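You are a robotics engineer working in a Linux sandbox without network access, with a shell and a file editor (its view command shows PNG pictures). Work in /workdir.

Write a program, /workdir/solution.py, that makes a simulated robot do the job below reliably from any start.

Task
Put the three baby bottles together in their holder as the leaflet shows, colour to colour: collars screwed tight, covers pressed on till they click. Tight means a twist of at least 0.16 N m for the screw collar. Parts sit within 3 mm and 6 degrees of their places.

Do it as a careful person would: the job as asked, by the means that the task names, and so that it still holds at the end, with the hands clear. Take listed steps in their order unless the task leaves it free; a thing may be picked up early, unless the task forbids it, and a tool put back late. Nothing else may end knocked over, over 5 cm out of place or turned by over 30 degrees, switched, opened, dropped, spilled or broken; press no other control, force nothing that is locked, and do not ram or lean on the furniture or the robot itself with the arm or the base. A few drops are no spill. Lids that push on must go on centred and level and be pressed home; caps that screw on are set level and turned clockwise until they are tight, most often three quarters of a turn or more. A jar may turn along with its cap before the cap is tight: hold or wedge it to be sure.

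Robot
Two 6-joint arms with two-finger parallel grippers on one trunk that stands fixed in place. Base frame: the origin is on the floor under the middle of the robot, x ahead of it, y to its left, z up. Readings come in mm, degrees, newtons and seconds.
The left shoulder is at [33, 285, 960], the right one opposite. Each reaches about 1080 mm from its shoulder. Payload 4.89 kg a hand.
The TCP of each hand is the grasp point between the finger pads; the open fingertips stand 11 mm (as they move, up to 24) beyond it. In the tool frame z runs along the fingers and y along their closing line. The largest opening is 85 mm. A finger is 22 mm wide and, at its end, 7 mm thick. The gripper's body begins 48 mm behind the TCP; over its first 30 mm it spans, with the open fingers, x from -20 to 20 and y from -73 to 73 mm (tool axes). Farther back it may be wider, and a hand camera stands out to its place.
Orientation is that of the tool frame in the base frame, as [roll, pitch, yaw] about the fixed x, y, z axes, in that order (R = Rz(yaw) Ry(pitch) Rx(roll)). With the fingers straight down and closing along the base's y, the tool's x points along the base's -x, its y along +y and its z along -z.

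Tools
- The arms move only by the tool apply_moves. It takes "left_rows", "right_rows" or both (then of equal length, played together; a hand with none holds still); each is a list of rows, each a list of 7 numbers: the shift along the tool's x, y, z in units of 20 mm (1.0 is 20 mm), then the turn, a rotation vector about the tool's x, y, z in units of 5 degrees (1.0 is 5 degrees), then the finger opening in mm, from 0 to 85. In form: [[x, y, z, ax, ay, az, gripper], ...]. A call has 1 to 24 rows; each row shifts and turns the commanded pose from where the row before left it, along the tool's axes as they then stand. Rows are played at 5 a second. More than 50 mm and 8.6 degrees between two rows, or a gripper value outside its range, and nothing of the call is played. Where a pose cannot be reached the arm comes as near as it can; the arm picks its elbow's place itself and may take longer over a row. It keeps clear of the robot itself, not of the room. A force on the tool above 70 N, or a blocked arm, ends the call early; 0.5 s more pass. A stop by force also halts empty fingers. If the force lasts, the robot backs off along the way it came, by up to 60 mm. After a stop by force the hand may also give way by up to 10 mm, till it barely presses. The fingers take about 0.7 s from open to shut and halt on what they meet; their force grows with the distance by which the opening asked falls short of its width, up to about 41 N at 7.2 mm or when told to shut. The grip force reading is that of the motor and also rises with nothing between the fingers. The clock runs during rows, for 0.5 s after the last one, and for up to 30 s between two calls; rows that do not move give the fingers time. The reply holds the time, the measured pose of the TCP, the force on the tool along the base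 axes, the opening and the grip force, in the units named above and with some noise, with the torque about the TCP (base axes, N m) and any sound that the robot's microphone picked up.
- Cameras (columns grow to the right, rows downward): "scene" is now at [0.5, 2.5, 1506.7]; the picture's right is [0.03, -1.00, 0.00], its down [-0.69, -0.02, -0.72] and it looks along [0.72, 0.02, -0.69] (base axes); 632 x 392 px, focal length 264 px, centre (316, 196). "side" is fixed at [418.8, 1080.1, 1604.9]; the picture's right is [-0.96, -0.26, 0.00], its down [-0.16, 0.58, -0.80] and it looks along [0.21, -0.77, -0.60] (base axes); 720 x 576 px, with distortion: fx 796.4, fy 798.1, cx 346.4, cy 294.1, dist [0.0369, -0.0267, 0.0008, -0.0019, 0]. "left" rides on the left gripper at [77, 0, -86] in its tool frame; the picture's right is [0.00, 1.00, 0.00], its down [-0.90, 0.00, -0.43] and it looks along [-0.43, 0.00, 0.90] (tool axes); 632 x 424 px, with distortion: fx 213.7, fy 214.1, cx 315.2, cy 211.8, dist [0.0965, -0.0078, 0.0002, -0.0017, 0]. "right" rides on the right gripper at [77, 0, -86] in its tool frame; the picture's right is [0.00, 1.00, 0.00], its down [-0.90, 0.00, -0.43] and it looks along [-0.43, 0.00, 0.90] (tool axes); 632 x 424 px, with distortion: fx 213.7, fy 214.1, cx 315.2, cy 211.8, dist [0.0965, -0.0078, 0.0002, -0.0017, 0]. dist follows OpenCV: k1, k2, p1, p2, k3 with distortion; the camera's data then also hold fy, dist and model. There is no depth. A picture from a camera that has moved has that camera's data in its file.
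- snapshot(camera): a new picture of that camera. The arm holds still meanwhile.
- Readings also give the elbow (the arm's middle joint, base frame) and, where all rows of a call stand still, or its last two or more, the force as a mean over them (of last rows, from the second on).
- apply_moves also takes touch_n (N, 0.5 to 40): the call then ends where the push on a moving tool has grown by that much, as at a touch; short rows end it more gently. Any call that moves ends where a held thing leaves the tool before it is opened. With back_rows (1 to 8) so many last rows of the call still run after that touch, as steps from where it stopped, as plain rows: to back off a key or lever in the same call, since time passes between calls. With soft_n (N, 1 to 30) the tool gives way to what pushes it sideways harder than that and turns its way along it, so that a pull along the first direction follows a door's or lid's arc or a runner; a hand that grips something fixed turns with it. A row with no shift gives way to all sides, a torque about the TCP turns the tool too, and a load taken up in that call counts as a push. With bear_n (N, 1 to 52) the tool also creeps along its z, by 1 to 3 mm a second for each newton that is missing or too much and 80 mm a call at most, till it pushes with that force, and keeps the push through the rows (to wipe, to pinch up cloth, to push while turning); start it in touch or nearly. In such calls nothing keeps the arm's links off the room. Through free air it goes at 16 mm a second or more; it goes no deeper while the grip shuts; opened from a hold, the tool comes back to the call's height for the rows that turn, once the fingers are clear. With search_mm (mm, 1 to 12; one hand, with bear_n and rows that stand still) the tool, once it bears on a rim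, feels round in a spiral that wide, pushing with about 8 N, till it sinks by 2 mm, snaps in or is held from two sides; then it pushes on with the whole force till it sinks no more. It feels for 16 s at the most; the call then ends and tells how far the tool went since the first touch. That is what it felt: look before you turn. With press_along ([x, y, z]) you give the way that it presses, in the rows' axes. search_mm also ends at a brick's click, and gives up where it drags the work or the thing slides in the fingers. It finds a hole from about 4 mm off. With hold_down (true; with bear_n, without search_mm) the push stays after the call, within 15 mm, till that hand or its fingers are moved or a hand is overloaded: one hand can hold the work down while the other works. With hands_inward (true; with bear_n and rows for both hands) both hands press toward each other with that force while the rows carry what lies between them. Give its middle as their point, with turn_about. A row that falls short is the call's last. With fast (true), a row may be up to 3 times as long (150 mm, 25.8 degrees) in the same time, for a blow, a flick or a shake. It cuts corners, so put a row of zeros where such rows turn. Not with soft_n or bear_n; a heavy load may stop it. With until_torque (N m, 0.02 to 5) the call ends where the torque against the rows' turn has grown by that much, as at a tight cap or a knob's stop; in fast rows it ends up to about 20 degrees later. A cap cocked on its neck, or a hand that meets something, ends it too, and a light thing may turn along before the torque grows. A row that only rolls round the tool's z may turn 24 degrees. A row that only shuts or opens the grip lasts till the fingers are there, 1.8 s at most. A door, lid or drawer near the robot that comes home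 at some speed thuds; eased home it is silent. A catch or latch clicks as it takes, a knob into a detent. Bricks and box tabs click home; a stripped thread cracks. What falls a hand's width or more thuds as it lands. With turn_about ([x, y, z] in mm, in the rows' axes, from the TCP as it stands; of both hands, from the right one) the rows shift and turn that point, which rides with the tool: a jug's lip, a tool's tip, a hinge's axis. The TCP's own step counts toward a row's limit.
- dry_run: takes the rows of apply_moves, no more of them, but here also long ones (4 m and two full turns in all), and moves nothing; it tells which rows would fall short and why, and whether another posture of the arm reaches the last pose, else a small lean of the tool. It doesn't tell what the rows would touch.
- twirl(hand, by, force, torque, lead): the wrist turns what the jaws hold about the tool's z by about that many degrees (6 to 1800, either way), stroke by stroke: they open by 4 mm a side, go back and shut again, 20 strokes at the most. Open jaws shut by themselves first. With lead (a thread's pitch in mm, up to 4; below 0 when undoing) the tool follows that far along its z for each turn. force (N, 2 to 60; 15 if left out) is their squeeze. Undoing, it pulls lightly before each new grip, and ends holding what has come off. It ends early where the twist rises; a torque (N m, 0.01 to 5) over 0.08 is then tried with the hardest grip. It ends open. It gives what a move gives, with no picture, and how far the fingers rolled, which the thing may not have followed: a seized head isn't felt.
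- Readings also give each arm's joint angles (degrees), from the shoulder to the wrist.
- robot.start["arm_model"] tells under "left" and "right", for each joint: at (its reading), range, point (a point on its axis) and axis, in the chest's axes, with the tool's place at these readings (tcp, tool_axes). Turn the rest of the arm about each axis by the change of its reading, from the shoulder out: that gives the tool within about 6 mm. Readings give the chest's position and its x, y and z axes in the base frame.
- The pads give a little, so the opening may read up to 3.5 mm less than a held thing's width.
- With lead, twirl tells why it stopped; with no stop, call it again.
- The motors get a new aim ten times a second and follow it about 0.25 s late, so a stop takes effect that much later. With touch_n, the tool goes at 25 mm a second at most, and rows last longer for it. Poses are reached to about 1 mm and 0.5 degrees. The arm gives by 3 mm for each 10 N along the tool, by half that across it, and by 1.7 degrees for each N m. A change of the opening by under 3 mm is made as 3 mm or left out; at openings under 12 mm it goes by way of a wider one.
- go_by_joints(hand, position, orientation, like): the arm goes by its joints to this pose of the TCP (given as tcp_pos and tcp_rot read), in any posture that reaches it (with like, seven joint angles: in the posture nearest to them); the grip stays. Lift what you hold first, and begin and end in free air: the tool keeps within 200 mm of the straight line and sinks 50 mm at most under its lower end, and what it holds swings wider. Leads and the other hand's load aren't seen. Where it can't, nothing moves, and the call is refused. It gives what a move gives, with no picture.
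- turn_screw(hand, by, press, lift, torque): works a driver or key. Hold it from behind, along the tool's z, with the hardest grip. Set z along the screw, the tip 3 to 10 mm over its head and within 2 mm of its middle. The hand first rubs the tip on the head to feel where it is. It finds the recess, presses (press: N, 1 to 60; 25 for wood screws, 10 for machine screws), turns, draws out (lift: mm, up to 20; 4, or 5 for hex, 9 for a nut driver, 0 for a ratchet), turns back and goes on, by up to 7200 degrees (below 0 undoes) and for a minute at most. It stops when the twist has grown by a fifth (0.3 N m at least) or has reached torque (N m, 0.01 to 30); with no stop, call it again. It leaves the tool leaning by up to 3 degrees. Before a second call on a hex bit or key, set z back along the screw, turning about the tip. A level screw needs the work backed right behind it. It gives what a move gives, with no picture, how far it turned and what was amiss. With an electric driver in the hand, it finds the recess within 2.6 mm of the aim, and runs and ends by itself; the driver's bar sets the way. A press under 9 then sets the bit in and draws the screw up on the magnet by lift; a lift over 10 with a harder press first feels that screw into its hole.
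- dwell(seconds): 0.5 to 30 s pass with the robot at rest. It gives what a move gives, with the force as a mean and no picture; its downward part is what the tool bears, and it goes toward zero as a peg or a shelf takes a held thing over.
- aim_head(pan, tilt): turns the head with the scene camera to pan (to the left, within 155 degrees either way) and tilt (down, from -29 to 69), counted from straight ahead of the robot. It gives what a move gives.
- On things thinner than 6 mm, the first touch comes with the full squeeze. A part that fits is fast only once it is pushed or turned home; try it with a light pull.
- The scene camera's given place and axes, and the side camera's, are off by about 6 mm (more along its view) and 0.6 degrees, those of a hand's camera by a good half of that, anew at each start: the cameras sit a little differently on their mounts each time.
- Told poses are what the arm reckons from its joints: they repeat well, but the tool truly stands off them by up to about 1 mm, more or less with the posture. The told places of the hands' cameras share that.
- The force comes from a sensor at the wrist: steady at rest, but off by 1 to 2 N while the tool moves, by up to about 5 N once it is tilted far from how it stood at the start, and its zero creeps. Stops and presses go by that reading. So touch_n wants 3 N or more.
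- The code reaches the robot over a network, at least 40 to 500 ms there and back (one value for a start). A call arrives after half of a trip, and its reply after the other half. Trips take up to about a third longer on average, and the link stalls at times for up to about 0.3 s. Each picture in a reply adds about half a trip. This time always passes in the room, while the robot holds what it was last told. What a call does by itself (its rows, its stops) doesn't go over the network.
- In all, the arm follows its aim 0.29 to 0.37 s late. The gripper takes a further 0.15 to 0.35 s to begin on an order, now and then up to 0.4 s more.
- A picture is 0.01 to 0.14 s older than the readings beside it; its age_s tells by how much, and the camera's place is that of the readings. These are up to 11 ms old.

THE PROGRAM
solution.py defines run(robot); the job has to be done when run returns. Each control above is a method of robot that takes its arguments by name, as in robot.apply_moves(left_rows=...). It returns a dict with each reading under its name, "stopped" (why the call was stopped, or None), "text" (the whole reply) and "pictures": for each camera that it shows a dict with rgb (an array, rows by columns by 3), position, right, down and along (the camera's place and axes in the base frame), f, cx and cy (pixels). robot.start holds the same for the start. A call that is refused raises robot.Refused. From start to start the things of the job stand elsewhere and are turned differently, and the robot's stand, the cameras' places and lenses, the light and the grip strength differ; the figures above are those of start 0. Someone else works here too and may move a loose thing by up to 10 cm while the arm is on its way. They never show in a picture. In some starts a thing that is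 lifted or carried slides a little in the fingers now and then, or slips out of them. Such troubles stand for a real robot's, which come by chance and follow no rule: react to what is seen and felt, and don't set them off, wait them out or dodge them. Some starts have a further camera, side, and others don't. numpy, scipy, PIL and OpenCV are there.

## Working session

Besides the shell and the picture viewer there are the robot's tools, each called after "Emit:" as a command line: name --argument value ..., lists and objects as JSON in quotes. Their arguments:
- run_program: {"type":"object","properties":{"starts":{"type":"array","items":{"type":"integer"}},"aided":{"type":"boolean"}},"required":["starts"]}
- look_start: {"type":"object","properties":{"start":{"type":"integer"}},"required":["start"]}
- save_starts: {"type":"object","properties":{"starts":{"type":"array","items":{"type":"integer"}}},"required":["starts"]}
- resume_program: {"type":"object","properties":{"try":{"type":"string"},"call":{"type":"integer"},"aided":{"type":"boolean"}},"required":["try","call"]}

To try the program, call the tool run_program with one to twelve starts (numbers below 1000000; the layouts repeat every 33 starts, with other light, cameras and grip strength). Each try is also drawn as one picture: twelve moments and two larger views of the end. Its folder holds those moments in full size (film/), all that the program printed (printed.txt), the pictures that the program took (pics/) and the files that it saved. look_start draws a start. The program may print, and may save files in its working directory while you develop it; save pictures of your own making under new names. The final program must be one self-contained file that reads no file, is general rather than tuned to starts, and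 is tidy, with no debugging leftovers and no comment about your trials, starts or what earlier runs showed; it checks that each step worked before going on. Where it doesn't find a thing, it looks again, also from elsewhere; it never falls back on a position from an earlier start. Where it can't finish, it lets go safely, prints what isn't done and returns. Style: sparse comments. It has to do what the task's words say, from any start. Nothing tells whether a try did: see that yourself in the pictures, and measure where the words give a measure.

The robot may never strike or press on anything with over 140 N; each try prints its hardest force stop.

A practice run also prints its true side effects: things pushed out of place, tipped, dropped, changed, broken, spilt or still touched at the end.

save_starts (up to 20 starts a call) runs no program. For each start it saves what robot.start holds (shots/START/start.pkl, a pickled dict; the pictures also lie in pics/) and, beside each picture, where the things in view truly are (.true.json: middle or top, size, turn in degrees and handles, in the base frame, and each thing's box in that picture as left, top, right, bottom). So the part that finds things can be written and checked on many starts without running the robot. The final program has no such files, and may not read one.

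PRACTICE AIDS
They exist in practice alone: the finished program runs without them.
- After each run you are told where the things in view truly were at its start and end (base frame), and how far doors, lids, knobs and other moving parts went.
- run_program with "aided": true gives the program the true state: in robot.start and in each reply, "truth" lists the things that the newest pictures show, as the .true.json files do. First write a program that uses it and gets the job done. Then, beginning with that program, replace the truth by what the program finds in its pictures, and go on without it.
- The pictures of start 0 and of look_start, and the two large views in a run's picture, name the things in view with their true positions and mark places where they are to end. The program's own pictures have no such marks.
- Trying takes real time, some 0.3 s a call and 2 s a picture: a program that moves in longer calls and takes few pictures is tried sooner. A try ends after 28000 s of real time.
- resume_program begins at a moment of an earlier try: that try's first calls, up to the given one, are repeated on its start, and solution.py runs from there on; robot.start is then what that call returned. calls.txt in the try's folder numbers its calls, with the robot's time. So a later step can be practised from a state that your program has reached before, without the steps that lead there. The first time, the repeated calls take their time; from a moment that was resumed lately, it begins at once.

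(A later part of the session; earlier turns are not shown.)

Emit:
resume_program --try "018_start10" --call 161 --aided true

```text
start 10: the program ran to its end; ended at 864 s after 306 calls; force stops 0; side effects: none; picture: runs/019_start10/film.png
truly, at the start (base frame, mm): bottle holder middle [728.0, 20.0, 755.0], turned 141.0 degrees; feeding bottle middle [751.0, 352.0, 799.0], turned 48.0 degrees; vent tube middle [820.0, -184.0, 794.0], turned -90.0 degrees; rubber teat middle [692.0, -132.0, 766.0], turned 123.0 degrees; feeding bottle middle [849.0, 227.0, 799.0], turned 180.0 degrees; vent tube middle [759.0, -264.0, 761.0], turned -138.0 degrees; rubber teat middle [697.0, -418.0, 764.0], turned 152.0 degrees; feeding bottle middle [580.0, 410.0, 799.0], turned 172.0 degrees; vent tube middle [820.0, -406.0, 782.0], turned 176.0 degrees; rubber teat middle [874.0, -253.0, 768.0], turned -85.0 degrees; screw collar middle [543.0, -324.0, 755.0], turned 120.0 degrees; teat cover middle [572.0, 205.0, 771.0], turned -122.0 degrees; screw collar middle [593.0, -171.0, 758.0], turned 14.0 degrees; teat cover middle [602.0, 303.0, 771.0], turned -15.0 degrees; screw collar middle [625.0, -301.0, 758.0], turned 12.0 degrees; teat cover middle [673.0, 445.0, 769.0], turned 76.0 degrees
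truly, at the end (base frame, mm): bottle holder middle [729.0, 20.0, 755.0], turned 140.0 degrees; feeding bottle middle [795.0, -35.0, 803.0], turned 22.0 degrees; vent tube middle [730.0, 20.0, 828.0], turned -72.0 degrees; rubber teat middle [777.0, 110.0, 752.0], turned 46.0 degrees; feeding bottle middle [730.0, 20.0, 803.0], turned 143.0 degrees; vent tube middle [795.0, -34.0, 828.0], turned 107.0 degrees; rubber teat middle [795.0, -35.0, 876.0], turned -148.0 degrees; feeding bottle middle [665.0, 76.0, 803.0], turned 109.0 degrees; vent tube middle [665.0, 77.0, 828.0], turned 165.0 degrees; rubber teat middle [664.0, 77.0, 876.0], turned -80.0 degrees; screw collar middle [795.0, -35.0, 854.0], turned -116.0 degrees; teat cover middle [572.0, 205.0, 771.0], turned -122.0 degrees; screw collar middle [730.0, 20.0, 854.0], turned -144.0 degrees; teat cover middle [602.0, 303.0, 771.0], turned -15.0 degrees; screw collar middle [665.0, 76.0, 854.0], turned -130.0 degrees; teat cover middle [665.0, 76.0, 880.0], turned 70.0 degrees
Note: the left arm was held up.
Note: the left arm was held up.
Note: the left arm was held up.
Note: the left arm was held up.
Note: the left arm was held up.
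Note: the left arm was held up.
Note: the left arm was held up.
Note: the left arm was held up.
Note: the left arm was held up.
Note: the left arm was held up.
Note: the left arm was held up.
Note: the left arm was held up.
Note: the left arm was held up.
Note: the left arm was held up.
```

```bash
cd /workdir; grep -v " stack \| holder \|CHECK" runs/019_start10/trace.txt | cut -c8-150 | head -130
```

```text
c161 plan <beige teat [ 697.3 -419.1  764. ] t14 s0.00> right 0 0.97 0.10
c163    p0 target beige teat s1.04/80 d [-0.1  0.5  0.2] a0.7 err [ 0.1 -0.6  0.2] tilt 14/14
c167 at part [-0.08  0.37  0.49] None
c168 gripped 21.60 [ 0.6 -1.   0.4]
c171    p1 hold beige teat s0.84/70 d [ 0.1 -0.5  1.2] a1.2 err [ 1.  -1.7 -0.6] tilt 1/0
c175 lowered [-0.   0.2 11.5] stop11 touch [ 0.1 -0.1  1.4] 21.60
c176 pushed [ 0.58  0.3  -0.19] None [-0.2 -0.6  0. ] 28.40
c178 caged [-0.3 -0.2 -3.4] None [ 0.7 -0.5  3.2] 30.40
c181    p2 placed beige teat s1.07/96 d [-0.9  1.2  2.6] a0.9 err [-0.4 -0.6  2.4] tilt 1/0
c181 plan <beige teat [ 874.8 -254.3  767. ] t2 s0.00> right 0 0.19 0.57
c184    p3 target beige teat s0.99/82 d [-0.4  0.1  0.3] a0.6 err [ 0.4 -1.3 -0.7] tilt 1/0
c188 at part [ 0.28 -0.06  0.25] None
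c189 gripped 21.60 [ 0.1 -0.9 -0.1]
c194    p4 hold beige teat s0.82/68 d [-1.  -0.5 -0.1] a0.4 err [ 1.3 -1.  -1.1] tilt 0/1
c198 lowered [ 0.1  0.3 12.3] stop11 touch [ 0.8 -0.1  2.9] 21.60
c199 pushed [-0.36 -0.21 -0.9 ] None [0.8 0.  0. ] 28.40
c201 caged [ 0.3 -0.1 -1.6] stop4 touch  [-0.4 -0.5 -0.2] 30.40
c204    p5 placed beige teat s1.05/95 d [-1.7  0.8  3.7] a0.9 err [-1.1 -0.7  3.5] tilt 1/0
c213    p9 placed beige teat s0.95/321 d [-0.7  0.4  0.6] a0.3 err [ 0.  -1.2  0.4] tilt 0/0
c213 plan <green collar [ 543.2 -325.2  755.4] t14 s0.00> right 0 1.43 0.16
c215    p10 target green collar s0.67/184 d [ 0.5  0.4 -0.1] a0.7 err [ 0.7 -0.8  0.2] tilt 13/14
c219 at part [-0.21 -0.74  0.88] None
c220 gripped 49.60 [-0.2 -0.5  2. ]
c224    p11 hold green collar s0.74/224 d [-0.8 -0.2 -1.4] a1.5 err [ 0.9 -1.1  0.8] tilt 2/2
c228 lowered [-0.39  0.58  0.82] stop17 touch [ 1.  -0.4  1.2] 49.20
c231    p12 placed green collar s0.76/149 d [ 0.2  0.2 -0.3] a0.4 err [ 0.8 -1.4 -0.5] tilt 0/0
c239 on step [-0.21 -0.54 -0.05] 44.80 [ 0.5 -0.3 -0.2] [0.04 0.08 0.01]
c240 bearing [ 0.59 -0.04 -0.35] 44.80 [-1.1 -0.6 14.6] [-0.13  0.18  0.01]
c241 turned [ 0.8 -0.6 -2.9] None [ 0.  -0.6 13.7] [-0.04  0.02  0.04] 162.02
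c249 on step [ 0.39 -0.04  0.65] 44.80 [0.4 0.  2.9] [-0.01  0.1   0.  ]
c250 bearing [0.79 0.66 0.15] 44.80 [-1.6 -1.6 30.1] [-0.07  0.2  -0.02]
c251    TEXT stop23 the torque grew by the amount asked; the commanded pose is now the measured one
c251 turned [ 2.6 -0.1 -2.2] stop23 the torque grew by the amount asked; the commanded pose is now the measured one [0.8 0.  2.7] [ 0.01  0.2  
c254 plan <pink collar [ 593.1 -172.2  757.8] t0 s0.00> right 0 2.25 0.13
c258    p14 target pink collar s0.79/170 d [0.7 0.4 0. ] a0.0 err [ 0.8 -0.8 -0.2] tilt 0/0
c262 at part [-0.53 -0.14  0.06] None
c263 gripped 48.80 [1.  0.1 0.8]
c267    p15 hold pink collar s0.78/220 d [ 0.4 -0.3 -1.3] a0.1 err [-0.  -1.1  1.4] tilt 0/0
c271 lowered [-0.5 -0.2  1.9] stop16 touch [ 0.6 -0.4  0.7] 48.80
c274    p16 placed pink collar s0.86/150 d [-0.5  0.   1.2] a0.5 err [ 0.7 -1.1  1. ] tilt 1/0
c281 on step [ 0.26 -0.27  0.43] 44.80 [ 0.1 -0.2  0.9] [0.01 0.03 0.03]
c282 bearing [0.86 0.13 0.13] 44.80 [-1.  -1.1 13.6] [-0.08  0.1   0.04]
c283 turned [ 1.  -0.6 -2.6] None [ 1.2 -1.  11.9] [-0.04 -0.01  0.04] 161.56
c290 on step [ 0.06 -0.17  0.63] 44.40 [ 0.5 -0.3  0.3] [0.04 0.08 0.  ]
c291 bearing [ 1.06  0.43 -0.17] 44.40 [-1.5 -2.8 28.9] [-0.02  0.09 -0.01]
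c292    TEXT stop24 the torque grew by the amount asked; the commanded pose is now the measured one
c292 turned [ 2.7 -0.4 -2.5] stop24 the torque grew by the amount asked; the commanded pose is now the measured one [-0.8 -2.   2.9] [ 0.04  0.
c295 plan <yellow collar [ 625.1 -302.4  757.7] t0 s0.00> right 0 2.20 0.49
c298    p18 target yellow collar s0.74/172 d [-0.  -0.2 -0. ] a0.0 err [ 0.  -1.6 -0.3] tilt 0/0
c302 at part [-0.84 -0.03 -0.14] None
c303 gripped 49.20 [ 0.3 -0.6  0. ]
c307    p19 hold yellow collar s0.80/214 d [ 0.2 -0.1 -0.9] a0.5 err [ 1.  -1.4  0.5] tilt 0/0
c311 lowered [0.5  0.18 1.47] stop17 touch [ 0.1 -0.9  0.4] 48.80
c314    p20 placed yellow collar s0.70/152 d [ 0.1 -0.   0.6] a1.9 err [ 0.  -1.1  0.4] tilt 2/0
c322 on step [-0.02  0.52 -0.28] 44.80 [ 0.3 -0.2  0.3] [-0.02  0.02  0.01]
c323 bearing [ 0.68  0.82 -0.08] 44.80 [-1.6 -1.5 15. ] [-0.12  0.05  0.02]
c324 turned [ 1.2  0.6 -3.1] None [-1.3 -2.3 12.8] [0.01 0.   0.04] 161.85
c332 on step [ 0.18 -0.08  0.12] 44.00 [ 0.7 -0.2  0.4] [0.   0.11 0.  ]
c333 bearing [ 0.98  0.72 -0.58] 44.00 [-2.8 -2.8 30.4] [ 0.11  0.12 -0.03]
c334    TEXT stop23 the torque grew by the amount asked; the commanded pose is now the measured one
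c334 turned [ 2.2  0.2 -2.1] stop23 the torque grew by the amount asked; the commanded pose is now the measured one [-1.7 -1.3  3.2] [ 0.04  0.
c337 plan <yellow cover [673.4 445.1 769.2] t16 s0.00> left 0 1.37 0.59
c341    p22 target yellow cover s0.69/114 d [-0.1  0.   0.1] a0.4 err [0.3 0.1 0.4] tilt 16/16
c345 at part [ 0.18 -0.75 -0.43] None
c346 gripped 47.60 [ 0.4  0.5 -0.2]
c350    p23 hold yellow cover s0.51/116 d [-1.7  0.3  0.5] a0.2 err [ 1.  -1.9 -0. ] tilt 0/1
c354 lowered [ 0.24 -0.29 -0.94] stop16 touch [-0.2  0.6  0.1] 49.60
c357    p24 placed yellow cover s0.65/120 d [0.1 2.  0.4] a3.5 err [0.8 1.7 0.4] tilt 4/0
c362 on cover [-0.   -0.55 -0.58] stop10 touch [-0.2  0.3  0.9]
c363    TEXT heard: snap
c363 pressed [ 1.2 -0.9 -2.5] [-2.4  1.  34. ] True
c364 MISHAP the left arm was held up
c369 on cover [ 0.7 -0.  -2. ] stop11 touch [-0.6  1.2  0.9]
c370 pressed [ 1.6 -0.5 -2.5] [-2.2  1.7 33.6] False
c371 pressed [ 1.7 -0.3 -2.6] [-2.7  1.7 43.4] False
c372 MISHAP the left arm was held up
c375 on cover [ 0.2  0.1 -1.8] stop11 touch [-0.3  0.8  0.5]
c376 pressed [ 1.6 -0.6 -2.5] [-2.6  1.  33. ] False
c377 pressed [ 1.4 -0.7 -2.7] [-2.9  1.4 43.2] False
c378 MISHAP the left arm was held up
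c383 on cover [ 0.6 -0.2 -1.9] stop11 touch [-0.3  0.6  0.8]
c384 pressed [ 1.4 -0.7 -2.5] [-3.1  1.6 33.3] False
c385 pressed [ 1.6 -0.9 -2.7] [-3.5  1.9 45.4] False
c386 MISHAP the left arm was held up
c391 on cover [ 0.1  0.1 -2. ] stop11 touch [-0.2  1.1  1. ]
c392 pressed [ 0.9 -0.2 -2.5] [-2.4  1.7 33.9] False
c393 pressed [ 0.8 -0.4 -2.7] [-2.7  2.1 43.5] False
c394 MISHAP the left arm was held up
c399 on cover [ 0.3 -0.1 -2. ] stop10 touch [0.2 0.7 0.9]
c400 pressed [ 1.8 -1.  -2.6] [-3.   1.9 32.7] False
c401 pressed [ 2.2 -1.2 -2.7] [-3.6  2.  45.1] False
c402 MISHAP the left arm was held up
c406 on cover [ 0.4 -0.2 -1.9] stop11 touch [0.4 0.5 0.5]
c407 pressed [ 1.4 -0.8 -2.6] [-1.5  1.5 33.8] False
c408 pressed [ 1.4 -0.6 -2.7] [-2.7  1.7 43.1] False
c409 MISHAP the left arm was held up
c414 on cover [-0.   0.1 -1.9] stop11 touch [-0.3  0.1  0.7]
c415 pressed [ 1.1 -0.1 -2.6] [-2.8  1.3 33.5] False
c416 pressed [ 1.1 -0.3 -2.7] [-2.7  1.8 43.4] False
c417 MISHAP the left arm was held up
c422 on cover [ 0.1 -0.6 -1.9] stop11 touch [0.2 0.6 0.7]
c423 pressed [ 0.8 -0.9 -2.7] [-2.   0.7 33.1] False
c424 pressed [ 0.9 -1.1 -2.9] [-2.4  1.7 44.8] False
c425 MISHAP the left arm was held up
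c430 on cover [ 0.8 -0.7 -1.9] stop10 touch [0.  0.7 0.3]
c431 pressed [ 1.9 -0.9 -2.5] [-1.8  1.  32.9] False
c432 pressed [ 2.5 -1.2 -2.8] [-3.5  1.7 45. ] False
c433 MISHAP the left arm was held up
c438 on cover [ 0.2 -0.  -1.9] stop11 touch [0.1 0.2 0.9]
c439 pressed [ 1.1 -0.7 -2.5] [-2.3  1.2 33.5] False
c440 pressed [ 1.2 -0.5 -2.6] [-2.6  0.7 43.4] False
c441 MISHAP the left arm was held up
c446 on cover [-0.5  0.5 -2. ] stop10 touch [0.2 0.5 0.7]
c447 pressed [ 0.5 -0.1 -2.4] [-2.4  0.8 33.6] False
c448 pressed [ 0.8 -0.4 -2.5] [-4.   1.4 45.3] False
c449 MISHAP the left arm was held up
c454 on cover [ 0.6 -0.4 -2. ] stop11 touch [0.1 1.2 0.3]
c455 pressed [ 1.6 -0.7 -2.7] [-1.8  1.2 33.3] False
c456 pressed [ 1.8 -0.6 -2.8] [-2.4  1.2 45.3] False
c457 MISHAP the left arm was held up
c462 on cover [ 0.6  0.2 -1.9] stop11 touch [0.6 0.6 0.2]
c463 pressed [ 1.4 -0.1 -2.5] [-1.5  0.8 33. ] False
c464 pressed [ 1.7 -0.2 -2.7] [-3.2  1.1 45.3] False
c465 MISHAP the left arm was held up
c467 END real 335.09 cpu 11.42
```

```bash
cd /workdir && ls && wc -l parts/* && cat parts/p0_head.py parts/p1_shapes.py parts/p2_hand.py
```

```text
build.py
cal1.pkl
cal1.py
cal2.py
cal3.pkl
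cal3.py
cam0.py
dev.py
mont.py
parts
pics
runs
shapes0.py
shots
show.py
solution.py
src
start0
stats.py
stats2.py
t_dbg.py
t_find.py
t_plan.py
tab.py
tf.sh
v
   53 parts/p0_head.py
  107 parts/p1_shapes.py
   41 parts/p2_hand.py
  116 parts/p3_view.py
  205 parts/p4_fit.py
  242 parts/p5_find.py
  222 parts/p6_plan.py
  128 parts/p7_scene.py
   91 parts/p8_arm.py
  452 parts/p9_job.py
  107 parts/pz_dev.py
 1764 total
"""Assembles three baby bottles in their holder: bottles, vent tubes, teats, collars, covers.

Lengths are in mm, angles in degrees, forces in N. Places are in the robot's base frame.
"""
import collections
import functools
import itertools

import cv2
import numpy as np
from scipy import ndimage
from scipy.spatial.transform import Rotation

HANDS = ('left', 'right')
COLOURS = ('green', 'pink', 'yellow')
TABLE, MAT, PLATE = 740.0, 748.0, 752.0
UP = np.array([0.0, 0.0, 1.0])
norm = np.linalg.norm


def unit(v):
    return v / np.maximum(norm(v, axis=-1, keepdims=True), 1e-9)


def turn(rotvec):
    return Rotation.from_rotvec(np.radians(rotvec)).as_matrix()


def turn_of(R):
    return np.degrees(Rotation.from_matrix(R).as_rotvec())


def angle_between(a, b):
    return float(np.degrees(np.arccos(np.clip(unit(a) @ unit(b), -1, 1))))


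def heading(azimuth, tilt=90.0):
    """The direction that leans from the vertical by tilt, toward azimuth."""
    a, t = np.radians(azimuth), np.radians(tilt)
    return np.array([np.cos(a) * np.sin(t), np.sin(a) * np.sin(t), np.cos(t)])


def frame_about(axis):
    x, y, z = axis
    first = unit(np.array([z, 0.0, -x]) if abs(y) < 0.9 else np.array([0.0, z, -y]))
    a, b, c = first
    return np.array([first, [y * c - z * b, z * a - x * c, x * b - y * a], axis]).T



def frame_with(axis, side):
    side = unit(side - axis * (side @ axis))
    return np.column_stack([np.cross(side, axis), side, axis])

# ---------------------------------------------------------------- shapes

class Shape:
    """A solid of revolution, from its counter-clockwise outline of (radius, height) corners."""
    CELL = 0.25

    def __init__(self, outline):
        self.corner = np.array(outline, float)
        self.step = np.roll(self.corner, -1, 0) - self.corner
        self.normal = unit(self.step[:, ::-1] * [1, -1])
        before = np.roll(self.normal, 1, 0)
        bend = np.arctan2(before[:, 0] * self.normal[:, 1] - before[:, 1] * self.normal[:, 0],
                          (before * self.normal).sum(1))
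        self.convex, self.sharp = bend > 0, abs(bend) > 0.8
        self.bisector = before + self.normal
        self.radius, self.top = self.corner.max(0)
        self.foot = self.corner[:, 1].min()
        self.reach = np.arange(0.9, np.hypot(2 * self.radius, self.top - self.foot), 1.3)
        solid = np.zeros((int(self.top / self.CELL) + 8, int(self.radius / self.CELL) + 8), np.uint8)
        cv2.fillPoly(solid, [np.int32((self.corner / self.CELL + [0, 3]) * 16)], 1, shift=4)
        self.solid = cv2.erode(solid, np.ones((3, 3), np.uint8)) > 0

    @functools.lru_cache(maxsize=None)
    def skin(self, spacing, lift=0.0):
        """Points spread over the outer surface, raised off it by lift."""
        points = []
        for corner, step, normal in zip(self.corner, self.step, self.normal):
            count = int(np.ceil(norm(step) / spacing)) * (normal[0] > -0.1)
            for k in range(count):
                r, z = corner + step * (k + 0.5) / count + normal * lift
                around = np.linspace(0, 2 * np.pi, max(int(2 * np.pi * r / spacing), 1), endpoint=False) + k
                points += [(max(r, 0) * np.cos(a), max(r, 0) * np.sin(a), z) for a in around]
        return np.array(points)

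    def blocks(self, points, ways):
        """Which of the rays, given in the shape's own frame, pass through it."""
        p = points[:, None].astype(np.float32) + ways[:, None].astype(np.float32) * self.reach[:, None].astype(np.float32)
        rows = np.clip(p[..., 2] / self.CELL + 3.5, 0, self.solid.shape[0] - 1).astype(int)
        cols = np.minimum(np.hypot(p[..., 0], p[..., 1]) / self.CELL + 0.5, self.solid.shape[1] - 1).astype(int)
        return self.solid[rows, cols].any(1)

    def edges(self, eye, spacing):
        """The edges seen from eye: points, tangents, outward normals, and whether they are on the outline."""
        r, z = self.corner.T
        nr, nz = self.normal.T
        rho, phi0 = max(np.hypot(eye[0], eye[1]), 1e-6), np.arctan2(eye[1], eye[0])
        count = np.clip(2 * np.pi * r / spacing, 6, 72).astype(int) * (r > 0)
        i = np.repeat(np.arange(len(r)), count)
        phi = (np.arange(len(i)) - np.repeat(np.cumsum(count) - count, count) + 0.5) * 2 * np.pi / count[i]
        dr, dz = rho * np.cos(phi) - r[i], eye[2] - z[i]
        front, front_before = nr[i] * dr + nz[i] * dz > 0, nr[i - 1] * dr + nz[i - 1] * dz > 0
        keep = ((front != front_before) & self.convex[i]) | (front & front_before & self.sharp[i])
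        i, phi, crease = i[keep], phi[keep], (front & front_before)[keep]

        limb = (r - nz * (eye[2] - z) / np.where(abs(nr) > 1e-6, nr, 1e-6)) / rho
        count = np.round(norm(self.step, axis=1) / spacing).astype(int) * ((abs(limb) < 0.98) & (nr > 0) & (r > 0))
        j = np.repeat(np.arange(len(r)), count)
        share = np.tile((np.arange(len(j)) - np.repeat(np.cumsum(count) - count, count) + 0.5) / count[j], 2)
        phi = np.concatenate([phi, np.arccos(limb[j]), -np.arccos(limb[j])]) + phi0
        j = np.tile(j, 2)

        c, s = np.cos(phi), np.sin(phi)

        def swept(rz):
            return np.stack([rz[:, 0] * c, rz[:, 0] * s, rz[:, 1]], 1)

        points = swept(np.vstack([self.corner[i], self.corner[j] + self.step[j] * share[:, None]]))
        outward = swept(np.vstack([self.bisector[i], self.normal[j]]))
        tangent = swept(np.vstack([np.zeros((len(i), 2)), self.step[j]]))
        tangent[:len(i), 0], tangent[:len(i), 1] = -s[:len(i)], c[:len(i)]
        way = unit(eye - points)
        seen = ~self.blocks(points, way)
        outline = ~np.concatenate([crease, np.zeros(len(j), bool)]) & ~self.blocks(points, -way)
        return points[seen], tangent[seen], outward[seen], outline[seen]


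class Band(Shape):
    """The coloured band round a bottle, of which only the near side shows."""

    def edges(self, eye, spacing):
        points, tangent, outward, _ = super().edges(eye, spacing)
        near = (points * (eye - points))[:, :2].sum(1) > -1
        outward[abs(outward[:, 2]) > 0.5, :2] = 0
        return points[near], tangent[near], outward[near], near[near]


class Glass(Shape):
    def edges(self, eye, spacing):
        edges = super().edges(eye, spacing)
        bare = (edges[0][:, 2] < SHAPES['band'].foot) | (edges[0][:, 2] > SHAPES['band'].top)
        return [column[bare] for column in edges]


SHAPES = dict(
    band=Band([(0, 28), (26.2, 28), (26.2, 62), (0, 62)]),
    bottle=Glass([(0, 0), (24, 0), (25.7, 2), (25.9, 76), (20.3, 84), (20, 102), (17.8, 102), (17.6, 84), (0, 84)]),
    vent=Shape([(0, 0), (2.4, 0), (3.9, 2.3), (3.9, 62), (15, 62), (17.3, 68), (19, 68), (19, 70), (10, 70), (10, 82),
                (8.2, 84), (0, 84)]),
    teat=Shape([(11, 0), (19, 0), (19, 3), (14, 3), (14, 16), (12.6, 21), (5.6, 28.6), (5.2, 33), (6, 36.5), (4.8, 39.6),
                (0, 39.6), (0, 18), (11, 16)]),
    collar=Shape([(21.3, 0), (24.5, 0), (24.5, 13.5), (22.5, 13.5), (22.5, 18.3), (21.5, 19.5), (14.8, 19.5),
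                  (14.8, 16.3), (21.3, 16.3)]),
    cover=Shape([(23, 0), (24.8, 0), (24.8, 22), (22.5, 40), (17, 46), (0, 46), (0, 43), (20, 38), (23, 22)]),
    ring=Shape([(27.4, 0), (29.4, 0), (29.4, 18), (27.8, 18)]),
    peg=Shape([(4.8, 0), (8, 0), (8, 66), (4.8, 66)]))


# ---------------------------------------------------------------- the gripper's shape, in the tool frame

def finger_reach(width):
    """How far the fingertips stand beyond the TCP."""
    return np.sqrt(57.5 ** 2 - (width / 2 - 5.7) ** 2) - 33.0


def finger_links(width):
    """Each link of the two fingers as a (y, z) outline and half its width in x."""
    y, tip = width / 2, finger_reach(width)
    links = [([(y, tip), (y + 7, tip), (y + 10, tip - 36), (y, tip - 38)], 11),
             ([(y + 7, tip - 3), (y + 12.5, tip - 8), (y + 12.5, tip - 36), (y + 7, tip - 36)], 6),
             ([(y + 1, tip - 38), (y + 12, tip - 33), (y + 31, tip - 47), (y + 30, tip - 56), (y + 2, tip - 50)], 14),
             ([(y + 2, tip - 40), (y + 13, tip - 42), (20, -82), (7, -76)], 20),
             ([(y + 19, tip - 52), (y + 32, tip - 50), (y * 0.3 + 56, -92 + (85 - width) * 0.28), (30, -90)], 14)]
    return [(np.array(outline) * [side, 1], half) for outline, half in links for side in (1, -1)]



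def prism(outline, half, spacing):
    """Points on the sides of a (y, z) outline drawn out along x."""
    rim = np.vstack([np.linspace(a, b, int(np.ceil(norm(b - a) / spacing)), endpoint=False)
                     for a, b in zip(outline, np.roll(outline, -1, 0))])
    return np.array([(x, y, z) for x in np.linspace(-half, half, int(np.ceil(2 * half / spacing)) + 1) for y, z in rim])


def box(x, y, z, spacing):
    return prism(np.array([(-y, z[0]), (y, z[0]), (y, z[1]), (-y, z[1])]), np.ptp(x) / 2, spacing) + [np.mean(x), 0, 0]


@functools.lru_cache(maxsize=None)
def hand_points(opening, width):
    """Points on the hand as it closes from opening to width: x, y, z and the extra room that each wants."""
    links = finger_links(opening)
    barrel = [heading(azimuth) * 38 + UP * z for azimuth in range(0, 360, 24) for z in range(-100, -261, -20)]
    groups = [([prism(*link, 5.5) for link in links[:4] + finger_links(width)[:2]], 0),
              ([prism(*link, 10) for link in links[4:]], 2),
              ([box((-20, 20), 22, (-52, -100), 14), box((63, 98), 16, (-85, -118), 12), box((38, 63), 10, (-105, -125), 14),
                box((-54, -28), 18, (-83, -123), 14), np.array(barrel)], 6)]
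    return np.vstack([np.column_stack([p, np.full(len(p), extra)]) for points, extra in groups for p in points])
```

```bash
cd /workdir && cat parts/p3_view.py parts/p4_fit.py
```

```text
# ---------------------------------------------------------------- pictures

WOOD_TINT = np.array([0.18, 0.0, -0.35])


def ramp(x, low, high):
    return np.clip((x - low) / (high - low), 0, 1)


class Camera:
    """What is learnt about one camera: how it sits on its mount, and its colour cast."""

    def __init__(self):
        self.mount = np.zeros(6)
        self.gain = np.ones(3, np.float32)


class View:
    def __init__(self, picture, camera, tool=None, width=None):
        self.camera = camera
        self.told_eye = np.array(picture['position'], float)
        self.told_axes = Rotation.from_matrix([picture['right'], picture['down'], picture['along']]).as_matrix()
        self.focal = np.array([picture['f'], picture.get('fy', picture['f'])])
        self.middle = np.array([picture['cx'], picture['cy']])
        self.dist = np.array(picture.get('dist', np.zeros(5)), float)
        self.raw = cv2.GaussianBlur(np.asarray(picture['rgb'], np.float32), (0, 0), 0.7)
        self.size = np.array(self.raw.shape[1::-1])
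        self.sway = np.zeros(6)
        self.tool, self.width, self.maps = tool, width, {}
        self.aim()
        self.clear = np.ones(self.raw.shape[:2], np.uint8)
        if tool is not None:
            self.mask_hand(width)

    def aim(self):
        error = self.camera.mount + self.sway
        self.eye = self.told_eye + error[:3] @ self.told_axes
        self.axes = turn(error[3:]).T @ self.told_axes

    def project(self, points, slopes=False):
        c = (points - self.eye) @ self.axes.T
        depth = np.maximum(c[:, 2:], 1e-3)
        xy = np.clip(c[:, :2] / depth, -1.9, 1.9)
        k1, k2, p1, p2, _ = self.dist
        r2 = (xy * xy).sum(1, keepdims=True)
        scale = 1 + r2 * (k1 + k2 * r2) + 2 * (xy @ [p2, p1])[:, None]
        pixel = (xy * scale + r2 * [p2, p1]) * self.focal + self.middle
        pixel[c[:, 2] < 15] = -999
        if not slopes:
            return pixel
        bend = scale[..., None] * np.eye(2) + (2 * k1 + 4 * k2 * r2)[..., None] * xy[:, :, None] * xy[:, None]
        bend *= self.focal[:, None] / depth[..., None]
        return pixel, np.concatenate([bend, -bend @ xy[..., None]], 2), c

    def mask_hand(self, width):
        place, axes = self.tool
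        for outline, half in finger_links(width):
            pixels = self.project(place + np.array([(x, y, z) for y, z in outline for x in (-half, half)]) @ axes.T)
            cv2.fillConvexPoly(self.clear, cv2.convexHull(np.int32(pixels[pixels[:, 0] > -999])), 0)
        self.clear[int(self.project((place + axes @ [20, 0, -50])[None])[0, 1]):] = 0
        self.clear = cv2.erode(self.clear, np.ones((13, 13), np.uint8))

    def inside(self, pixel, margin=1):
        return ((pixel >= margin) & (pixel < self.size - 1 - margin)).all(1)

    def at(self, image, pixel):
        p = np.clip(pixel + 0.5, 0, self.size - 1).astype(int)
        return image[p[:, 1], p[:, 0]]

    def sees(self, pixel):
        return self.inside(pixel) & (self.at(self.clear, pixel) > 0)

    def sees_held(self, pixel, points):
        x, y, _ = ((points - self.tool[0]) @ self.tool[1]).T
        return self.sees(pixel) | self.inside(pixel, 3) & ((abs(y) < self.width / 2 - 1) | (x > 13))

    def map(self, name):
        """How much each pixel looks like the named material, from 0 to 1."""
        if not self.maps:
            self.maps = materials(self.raw * self.camera.gain)
        return self.maps[name]


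def materials(rgb):
    hue, saturation, value = cv2.split(cv2.cvtColor(rgb + 2, cv2.COLOR_RGB2HSV))
    lit = ramp(value, 10, 24)

    def tone(middle, spread, dull, vivid):
        return ramp(abs((hue - middle + 180) % 360 - 180), spread + 8, spread) * ramp(saturation, dull, vivid) * lit

    r, g, b = cv2.split(np.log(cv2.GaussianBlur(rgb, (0, 0), 0.8) + 2))
    warmth = r - g - 0.45 * (g - b)
    yellow = tone(51, 10, 0.3, 0.42) * ramp(warmth, -0.09, -0.17)
    cloth = np.maximum(tone(20, 6, 0.56, 0.66), tone(280, 22, 0.15, 0.25))
    blue = tone(214, 14, 0.25, 0.35) * ramp(b - g, 0.19, 0.29)
    beige = tone(42, 10, 0.14, 0.22) * (1 - yellow) * (1 - cloth)
    return dict(green=tone(128, 28, 0.16, 0.3), pink=tone(340, 16, 0.16, 0.3), yellow=yellow, cloth=cloth, beige=beige,
                blue=blue, rubber=beige * ramp(warmth, 0.005, -0.03),
                mat=tone(200, 22, 0.05, 0.12) * (1 - blue), glass=ramp(saturation, 0.22, 0.12) * lit,
                paper=ramp(saturation, 0.38, 0.26) * lit)


def balance(views):
    """Sets the camera's colour gains so that the table's wood has its usual tint."""
    spots = np.stack(np.meshgrid(np.arange(500, 1000, 8.0), np.arange(-600, 700, 8.0), TABLE), -1).reshape(-1, 3)
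    tints = []
    for view in views:
        pixel = view.project(spots)
        rgb = view.at(view.raw, pixel[view.sees(pixel)]) + 2
        tint = np.log(rgb / rgb[:, 1:2])
        tints.append(tint[(abs(tint - WOOD_TINT) < 0.18).all(1) & (rgb[:, 0] > 60) & (rgb[:, 0] < 245)])
    views[0].camera.gain = np.float32(np.exp(WOOD_TINT - np.median(np.vstack(tints), 0)))
    for view in views:
        view.maps = {}


# ---------------------------------------------------------------- fitting shapes to pictures

FREE = np.array([6.0, 6.0, 6.0, 12.0, 12.0, 12.0])
STANDING = np.array([6.0, 6.0, 0.05, 0.05, 0.05, 0.05])
HEART = dict(ring=9, peg=33, bottle=45, vent=68, teat=14, collar=10, cover=23)


class Thing:
    """A part: foot is the middle of its underside, axis points from there to its top."""

    def __init__(self, kind, colour, foot, axis=UP):
        self.kind, self.colour = kind, colour
        self.foot, self.axis = np.array(foot, float), np.array(axis, float)
        self.shape = SHAPES[kind]
        self.score = self.seen = 0.0

    @property
    def middle(self):
        return self.foot + self.axis * self.shape.top / 2

    @property
    def heart(self):
        """The middle of the part's bulk."""
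        return self.foot + self.axis * HEART[self.kind]

    @property
    def tilt(self):
        return angle_between(self.axis, UP)

    @property
    def lowest(self):
        r, z = self.shape.corner.T
        return self.foot[2] + (z * self.axis[2] - r * np.hypot(*self.axis[:2])).min()

    def copy(self):
        return Thing(self.kind, self.colour, self.foot, self.axis)

    def move(self, change, pivot):
        rotation = turn(change[3:])
        self.foot, self.axis = pivot + change[:3] + rotation @ (self.foot - pivot), rotation @ self.axis

    def skin(self, spacing, lift=0.0):
        return self.foot + self.shape.skin(spacing, lift) @ frame_about(self.axis).T

    def layers(self):
        if self.kind == 'bottle':
            return [(SHAPES['band'], self.colour, 1.0), (self.shape, 'glass', 0.5)]
        return [(self.shape, self.colour, 1.0)]

    def hides(self, points, eye):
        frame = frame_about(self.axis)
        way = unit(points - eye)
        size = self.shape.reach[-1] / 2
        along = way @ (self.middle - eye)
        near = (norm(eye + way * along[:, None] - self.middle, axis=1) < size) & (along < norm(points - eye, axis=1) + size)
        hidden = np.zeros(len(points), bool)
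        if near.any():
            start = eye + way[near] * np.minimum(along + size, norm(points - eye, axis=1))[near, None]
            hidden[near] = self.shape.blocks((start - self.foot) @ frame, -way[near] @ frame)
        return hidden


def expected_edges(view, thing, others=(), held=False):
    """Where the thing's edges should show: for each layer, its material and weight, then arrays over the edge points."""
    frame = frame_about(thing.axis)
    if held and thing.kind == 'teat':
        frame = frame_with(thing.axis, view.tool[1][:, 1]) * [1, min((view.width + 0.7) / 28, 1), 1]  # the grip flattens it
    per_pixel = norm(thing.middle - view.eye) / view.focal[0]
    for shape, material, trust in thing.layers():
        points, tangent, outward, outline = shape.edges(np.linalg.solve(frame, view.eye - thing.foot), 3.0 * per_pixel)
        points = thing.foot + points @ frame.T
        pixel, slopes, c = view.project(points, True)
        keep = view.sees_held(pixel, points) if held else view.sees(pixel)
        for other in others:
            if other is not thing and keep.any():
                keep[keep] = ~other.hides(points[keep], view.eye)
        if keep.sum() < 4:
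            continue
        to_camera = (view.axes @ frame).T
        run = unit(np.einsum('nij,nj->ni', slopes[keep], tangent[keep] @ to_camera))
        across = run[:, ::-1] * [1, -1]
        slope = np.einsum('ni,nij->nj', across, slopes[keep])
        side = np.where((slope * (outward[keep] @ to_camera)).sum(1) < 0, -1, 1)[:, None]
        yield material, trust, points[keep], c[keep], pixel[keep], slopes[keep], across * side, slope * side, outline[keep]


def slide(things, views, reach, others=(), tool=None):
    """Shifts the things, over the table or between the tool's pads, to where their outlines best enclose their colours."""
    steps = np.arange(-reach, reach + 1, 2.0)
    shifts = np.stack(np.meshgrid(steps, steps), -1).reshape(-1, 2) @ (np.eye(3)[:2] if tool is None else tool.T[::2])
    worth = np.zeros(len(shifts))
    for view, thing in itertools.product(views, things):
        for material, trust, _, _, pixel, slopes, across, _, outline in expected_edges(view, thing, others, tool is not None):
            like = view.map('rubber' if material == 'beige' else material)
            moved = pixel[outline, None] + np.einsum('nij,mj->nmi', slopes[outline], shifts @ view.axes.T)
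            for side in (-1, 1):
                looks = view.at(like, (moved + 2 * side * across[outline, None]).reshape(-1, 2))
                worth -= side * trust * looks.reshape(-1, len(shifts)).sum(0)
    for thing in things:
        thing.foot = thing.foot + shifts[np.argmax(worth - 0.01 * norm(shifts, axis=1))]


def match_edges(view, thing, span, others=(), held=False):
    """Pairs the thing's expected edges with edges in the picture, at most span mm across them."""
    per_pixel = norm(thing.middle - view.eye) / view.focal[0]
    found = []
    for material, trust, points, c, pixel, _, across, slope, outline in expected_edges(view, thing, others, held):
        reach = float(np.clip(span / per_pixel, 1.5, 14))
        offsets = np.arange(-np.ceil(reach) - 2, np.ceil(reach) + 2.1, 0.5)
        lines = np.float32(pixel[:, None] + across[:, None] * offsets[:, None])
        aside = np.float32(across[:, None, ::-1] * [0.8, -0.8])
        colour = sum(cv2.remap(view.raw, lines + k * aside, None, cv2.INTER_LINEAR, borderMode=cv2.BORDER_REPLICATE) for k in (-1, 1))
        like = cv2.remap(view.map(material), lines, None, cv2.INTER_LINEAR, borderMode=cv2.BORDER_REPLICATE)
        change = norm(colour[:, 2:] - colour[:, :-2], axis=2)
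        level = norm(colour, axis=2).mean(1, keepdims=True) + 60
        here, before, after = change[:, 3:-3], change[:, 2:-4], change[:, 4:-2]
        inner, outer, offsets = np.maximum(like[:, :-8], like[:, 1:-7]), like[:, 8:], offsets[4:-4]
        strength = ramp(here / level, 0.008, 0.05) * ((here >= before) & (here > after)) * (0.1 + 0.9 * inner)
        if material in COLOURS + ('blue',):
            strength *= np.where(outline[:, None], 1 - 0.7 * outer, 0.5)
        best = np.argmax(strength * (1 + np.sqrt(here / level) * 3) * np.exp(-0.5 * (offsets / reach) ** 2), 1)
        n = np.arange(len(best))
        a, b, d = before[n, best], here[n, best], after[n, best]
        offset = offsets[best] + np.clip(0.25 * (d - a) / np.maximum(2 * b - a - d, 1e-6), -0.25, 0.25)
        found.append((points, c, slope, offset, strength[n, best] * trust, np.where(outline, 1.0, 0.5) * trust))
        if DEV is not None: DEV.append((view, thing, None, pixel, across, slope, offset, strength[n, best] * trust))  # DEV
    return [np.concatenate(column) for column in zip(*found)]


DEV = None  # DEV


def motion_rows(match, view, pivot):
    """How the matched edges move in the picture as their thing shifts, and turns about the pivot."""
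    slope = match[2] @ view.axes
    return np.hstack([slope, np.radians(np.cross(match[0] - pivot, slope))])


def edge_weights(match, left, scale):
    return match[4] / (1 + (left / scale) ** 2) ** 2


def fit(things, views, spans, slack, others=(), tool=None):
    """Moves the things as one body onto their edges in the views and returns the share of edges found.

    slack: how far they may plausibly shift along and turn about the base's axes, or the tool's if they are held.
    """
    axes = np.kron(np.eye(2), np.eye(3) if tool is None else tool)
    stiffness = axes / np.square(slack) @ axes.T
    total, score, seen = np.zeros(6), 0.0, 0.0
    for span in spans:
        pivot = np.mean([thing.heart for thing in things], 0)
        matches = [(view, match_edges(view, thing, span, others, tool is not None)) for view in views for thing in things]
        matches = [(view, match) for view, match in matches if match]
        if not matches:
            break
        rows = np.vstack([motion_rows(match, view, pivot) for view, match in matches])
        match = [np.concatenate(column) for column in zip(*[match for _, match in matches])]
        change = np.zeros(6)
        for narrow in (1, 2, 4):
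            weight = edge_weights(match, match[3] - rows @ change, np.maximum(span * norm(match[2], axis=1) / narrow, 1.0)) / 2
            change = np.linalg.solve(rows.T * weight @ rows + stiffness, rows.T @ (weight * match[3]) - stiffness @ total)
        for thing in things:
            thing.move(change, pivot)
        total += change
        seen = match[5].sum()
        score = edge_weights(match, match[3] - rows @ change, 1.5).sum() / max(seen, 20)
    for thing in things:
        thing.score, thing.seen = score, seen
    return score


def adjust(things, slacks, views, spans):
    """Fits the things, the cameras' mounts and each view's small sway together."""
    cameras = list({id(view.camera): view.camera for view in views}.values())
    stiffness = np.concatenate(slacks + [[4, 4, 4, 0.5, 0.5, 0.5]] * len(cameras) + [[0.3, 0.3, 0.3, 0.06, 0.06, 0.06]] * len(views)) ** -2.0
    total = np.concatenate([np.zeros(6 * len(things))] + [c.mount for c in cameras] + [v.sway for v in views])
    of_thing, of_camera, of_view = np.split(np.arange(len(total)).reshape(-1, 6), [len(things), len(things) + len(cameras)])
    for span in spans:
        blocks = []
        for (k, view), (n, thing) in itertools.product(enumerate(views), enumerate(things)):
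            match = view.inside(view.project(thing.middle[None]))[0] and match_edges(view, thing, span)
            if match:
                own = -np.hstack([match[2], np.radians(np.cross(match[1], match[2]))])
                columns = np.concatenate([of_thing[n], of_camera[cameras.index(view.camera)], of_view[k]])
                blocks.append((columns, np.hstack([motion_rows(match, view, thing.heart), own, own]), match))
        change = np.zeros(len(total))
        for narrow in (1, 2, 4):
            information, pull = np.diag(stiffness), -stiffness * total
            for columns, rows, match in blocks:
                scale = np.maximum(span * norm(match[2], axis=1) / narrow, 1.0)
                weight = edge_weights(match, match[3] - rows @ change[columns], scale) / 2
                information[np.ix_(columns, columns)] += rows.T * weight @ rows
                pull[columns] += rows.T @ (weight * match[3])
            change = np.linalg.solve(information, pull)
        total += change
        for thing, columns in zip(things, of_thing):
            thing.move(change[columns], thing.heart)
        for camera, columns in zip(cameras, of_camera):
            camera.mount = total[columns]
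        for view, columns in zip(views, of_view):
            view.sway = total[columns]
            view.aim()
```

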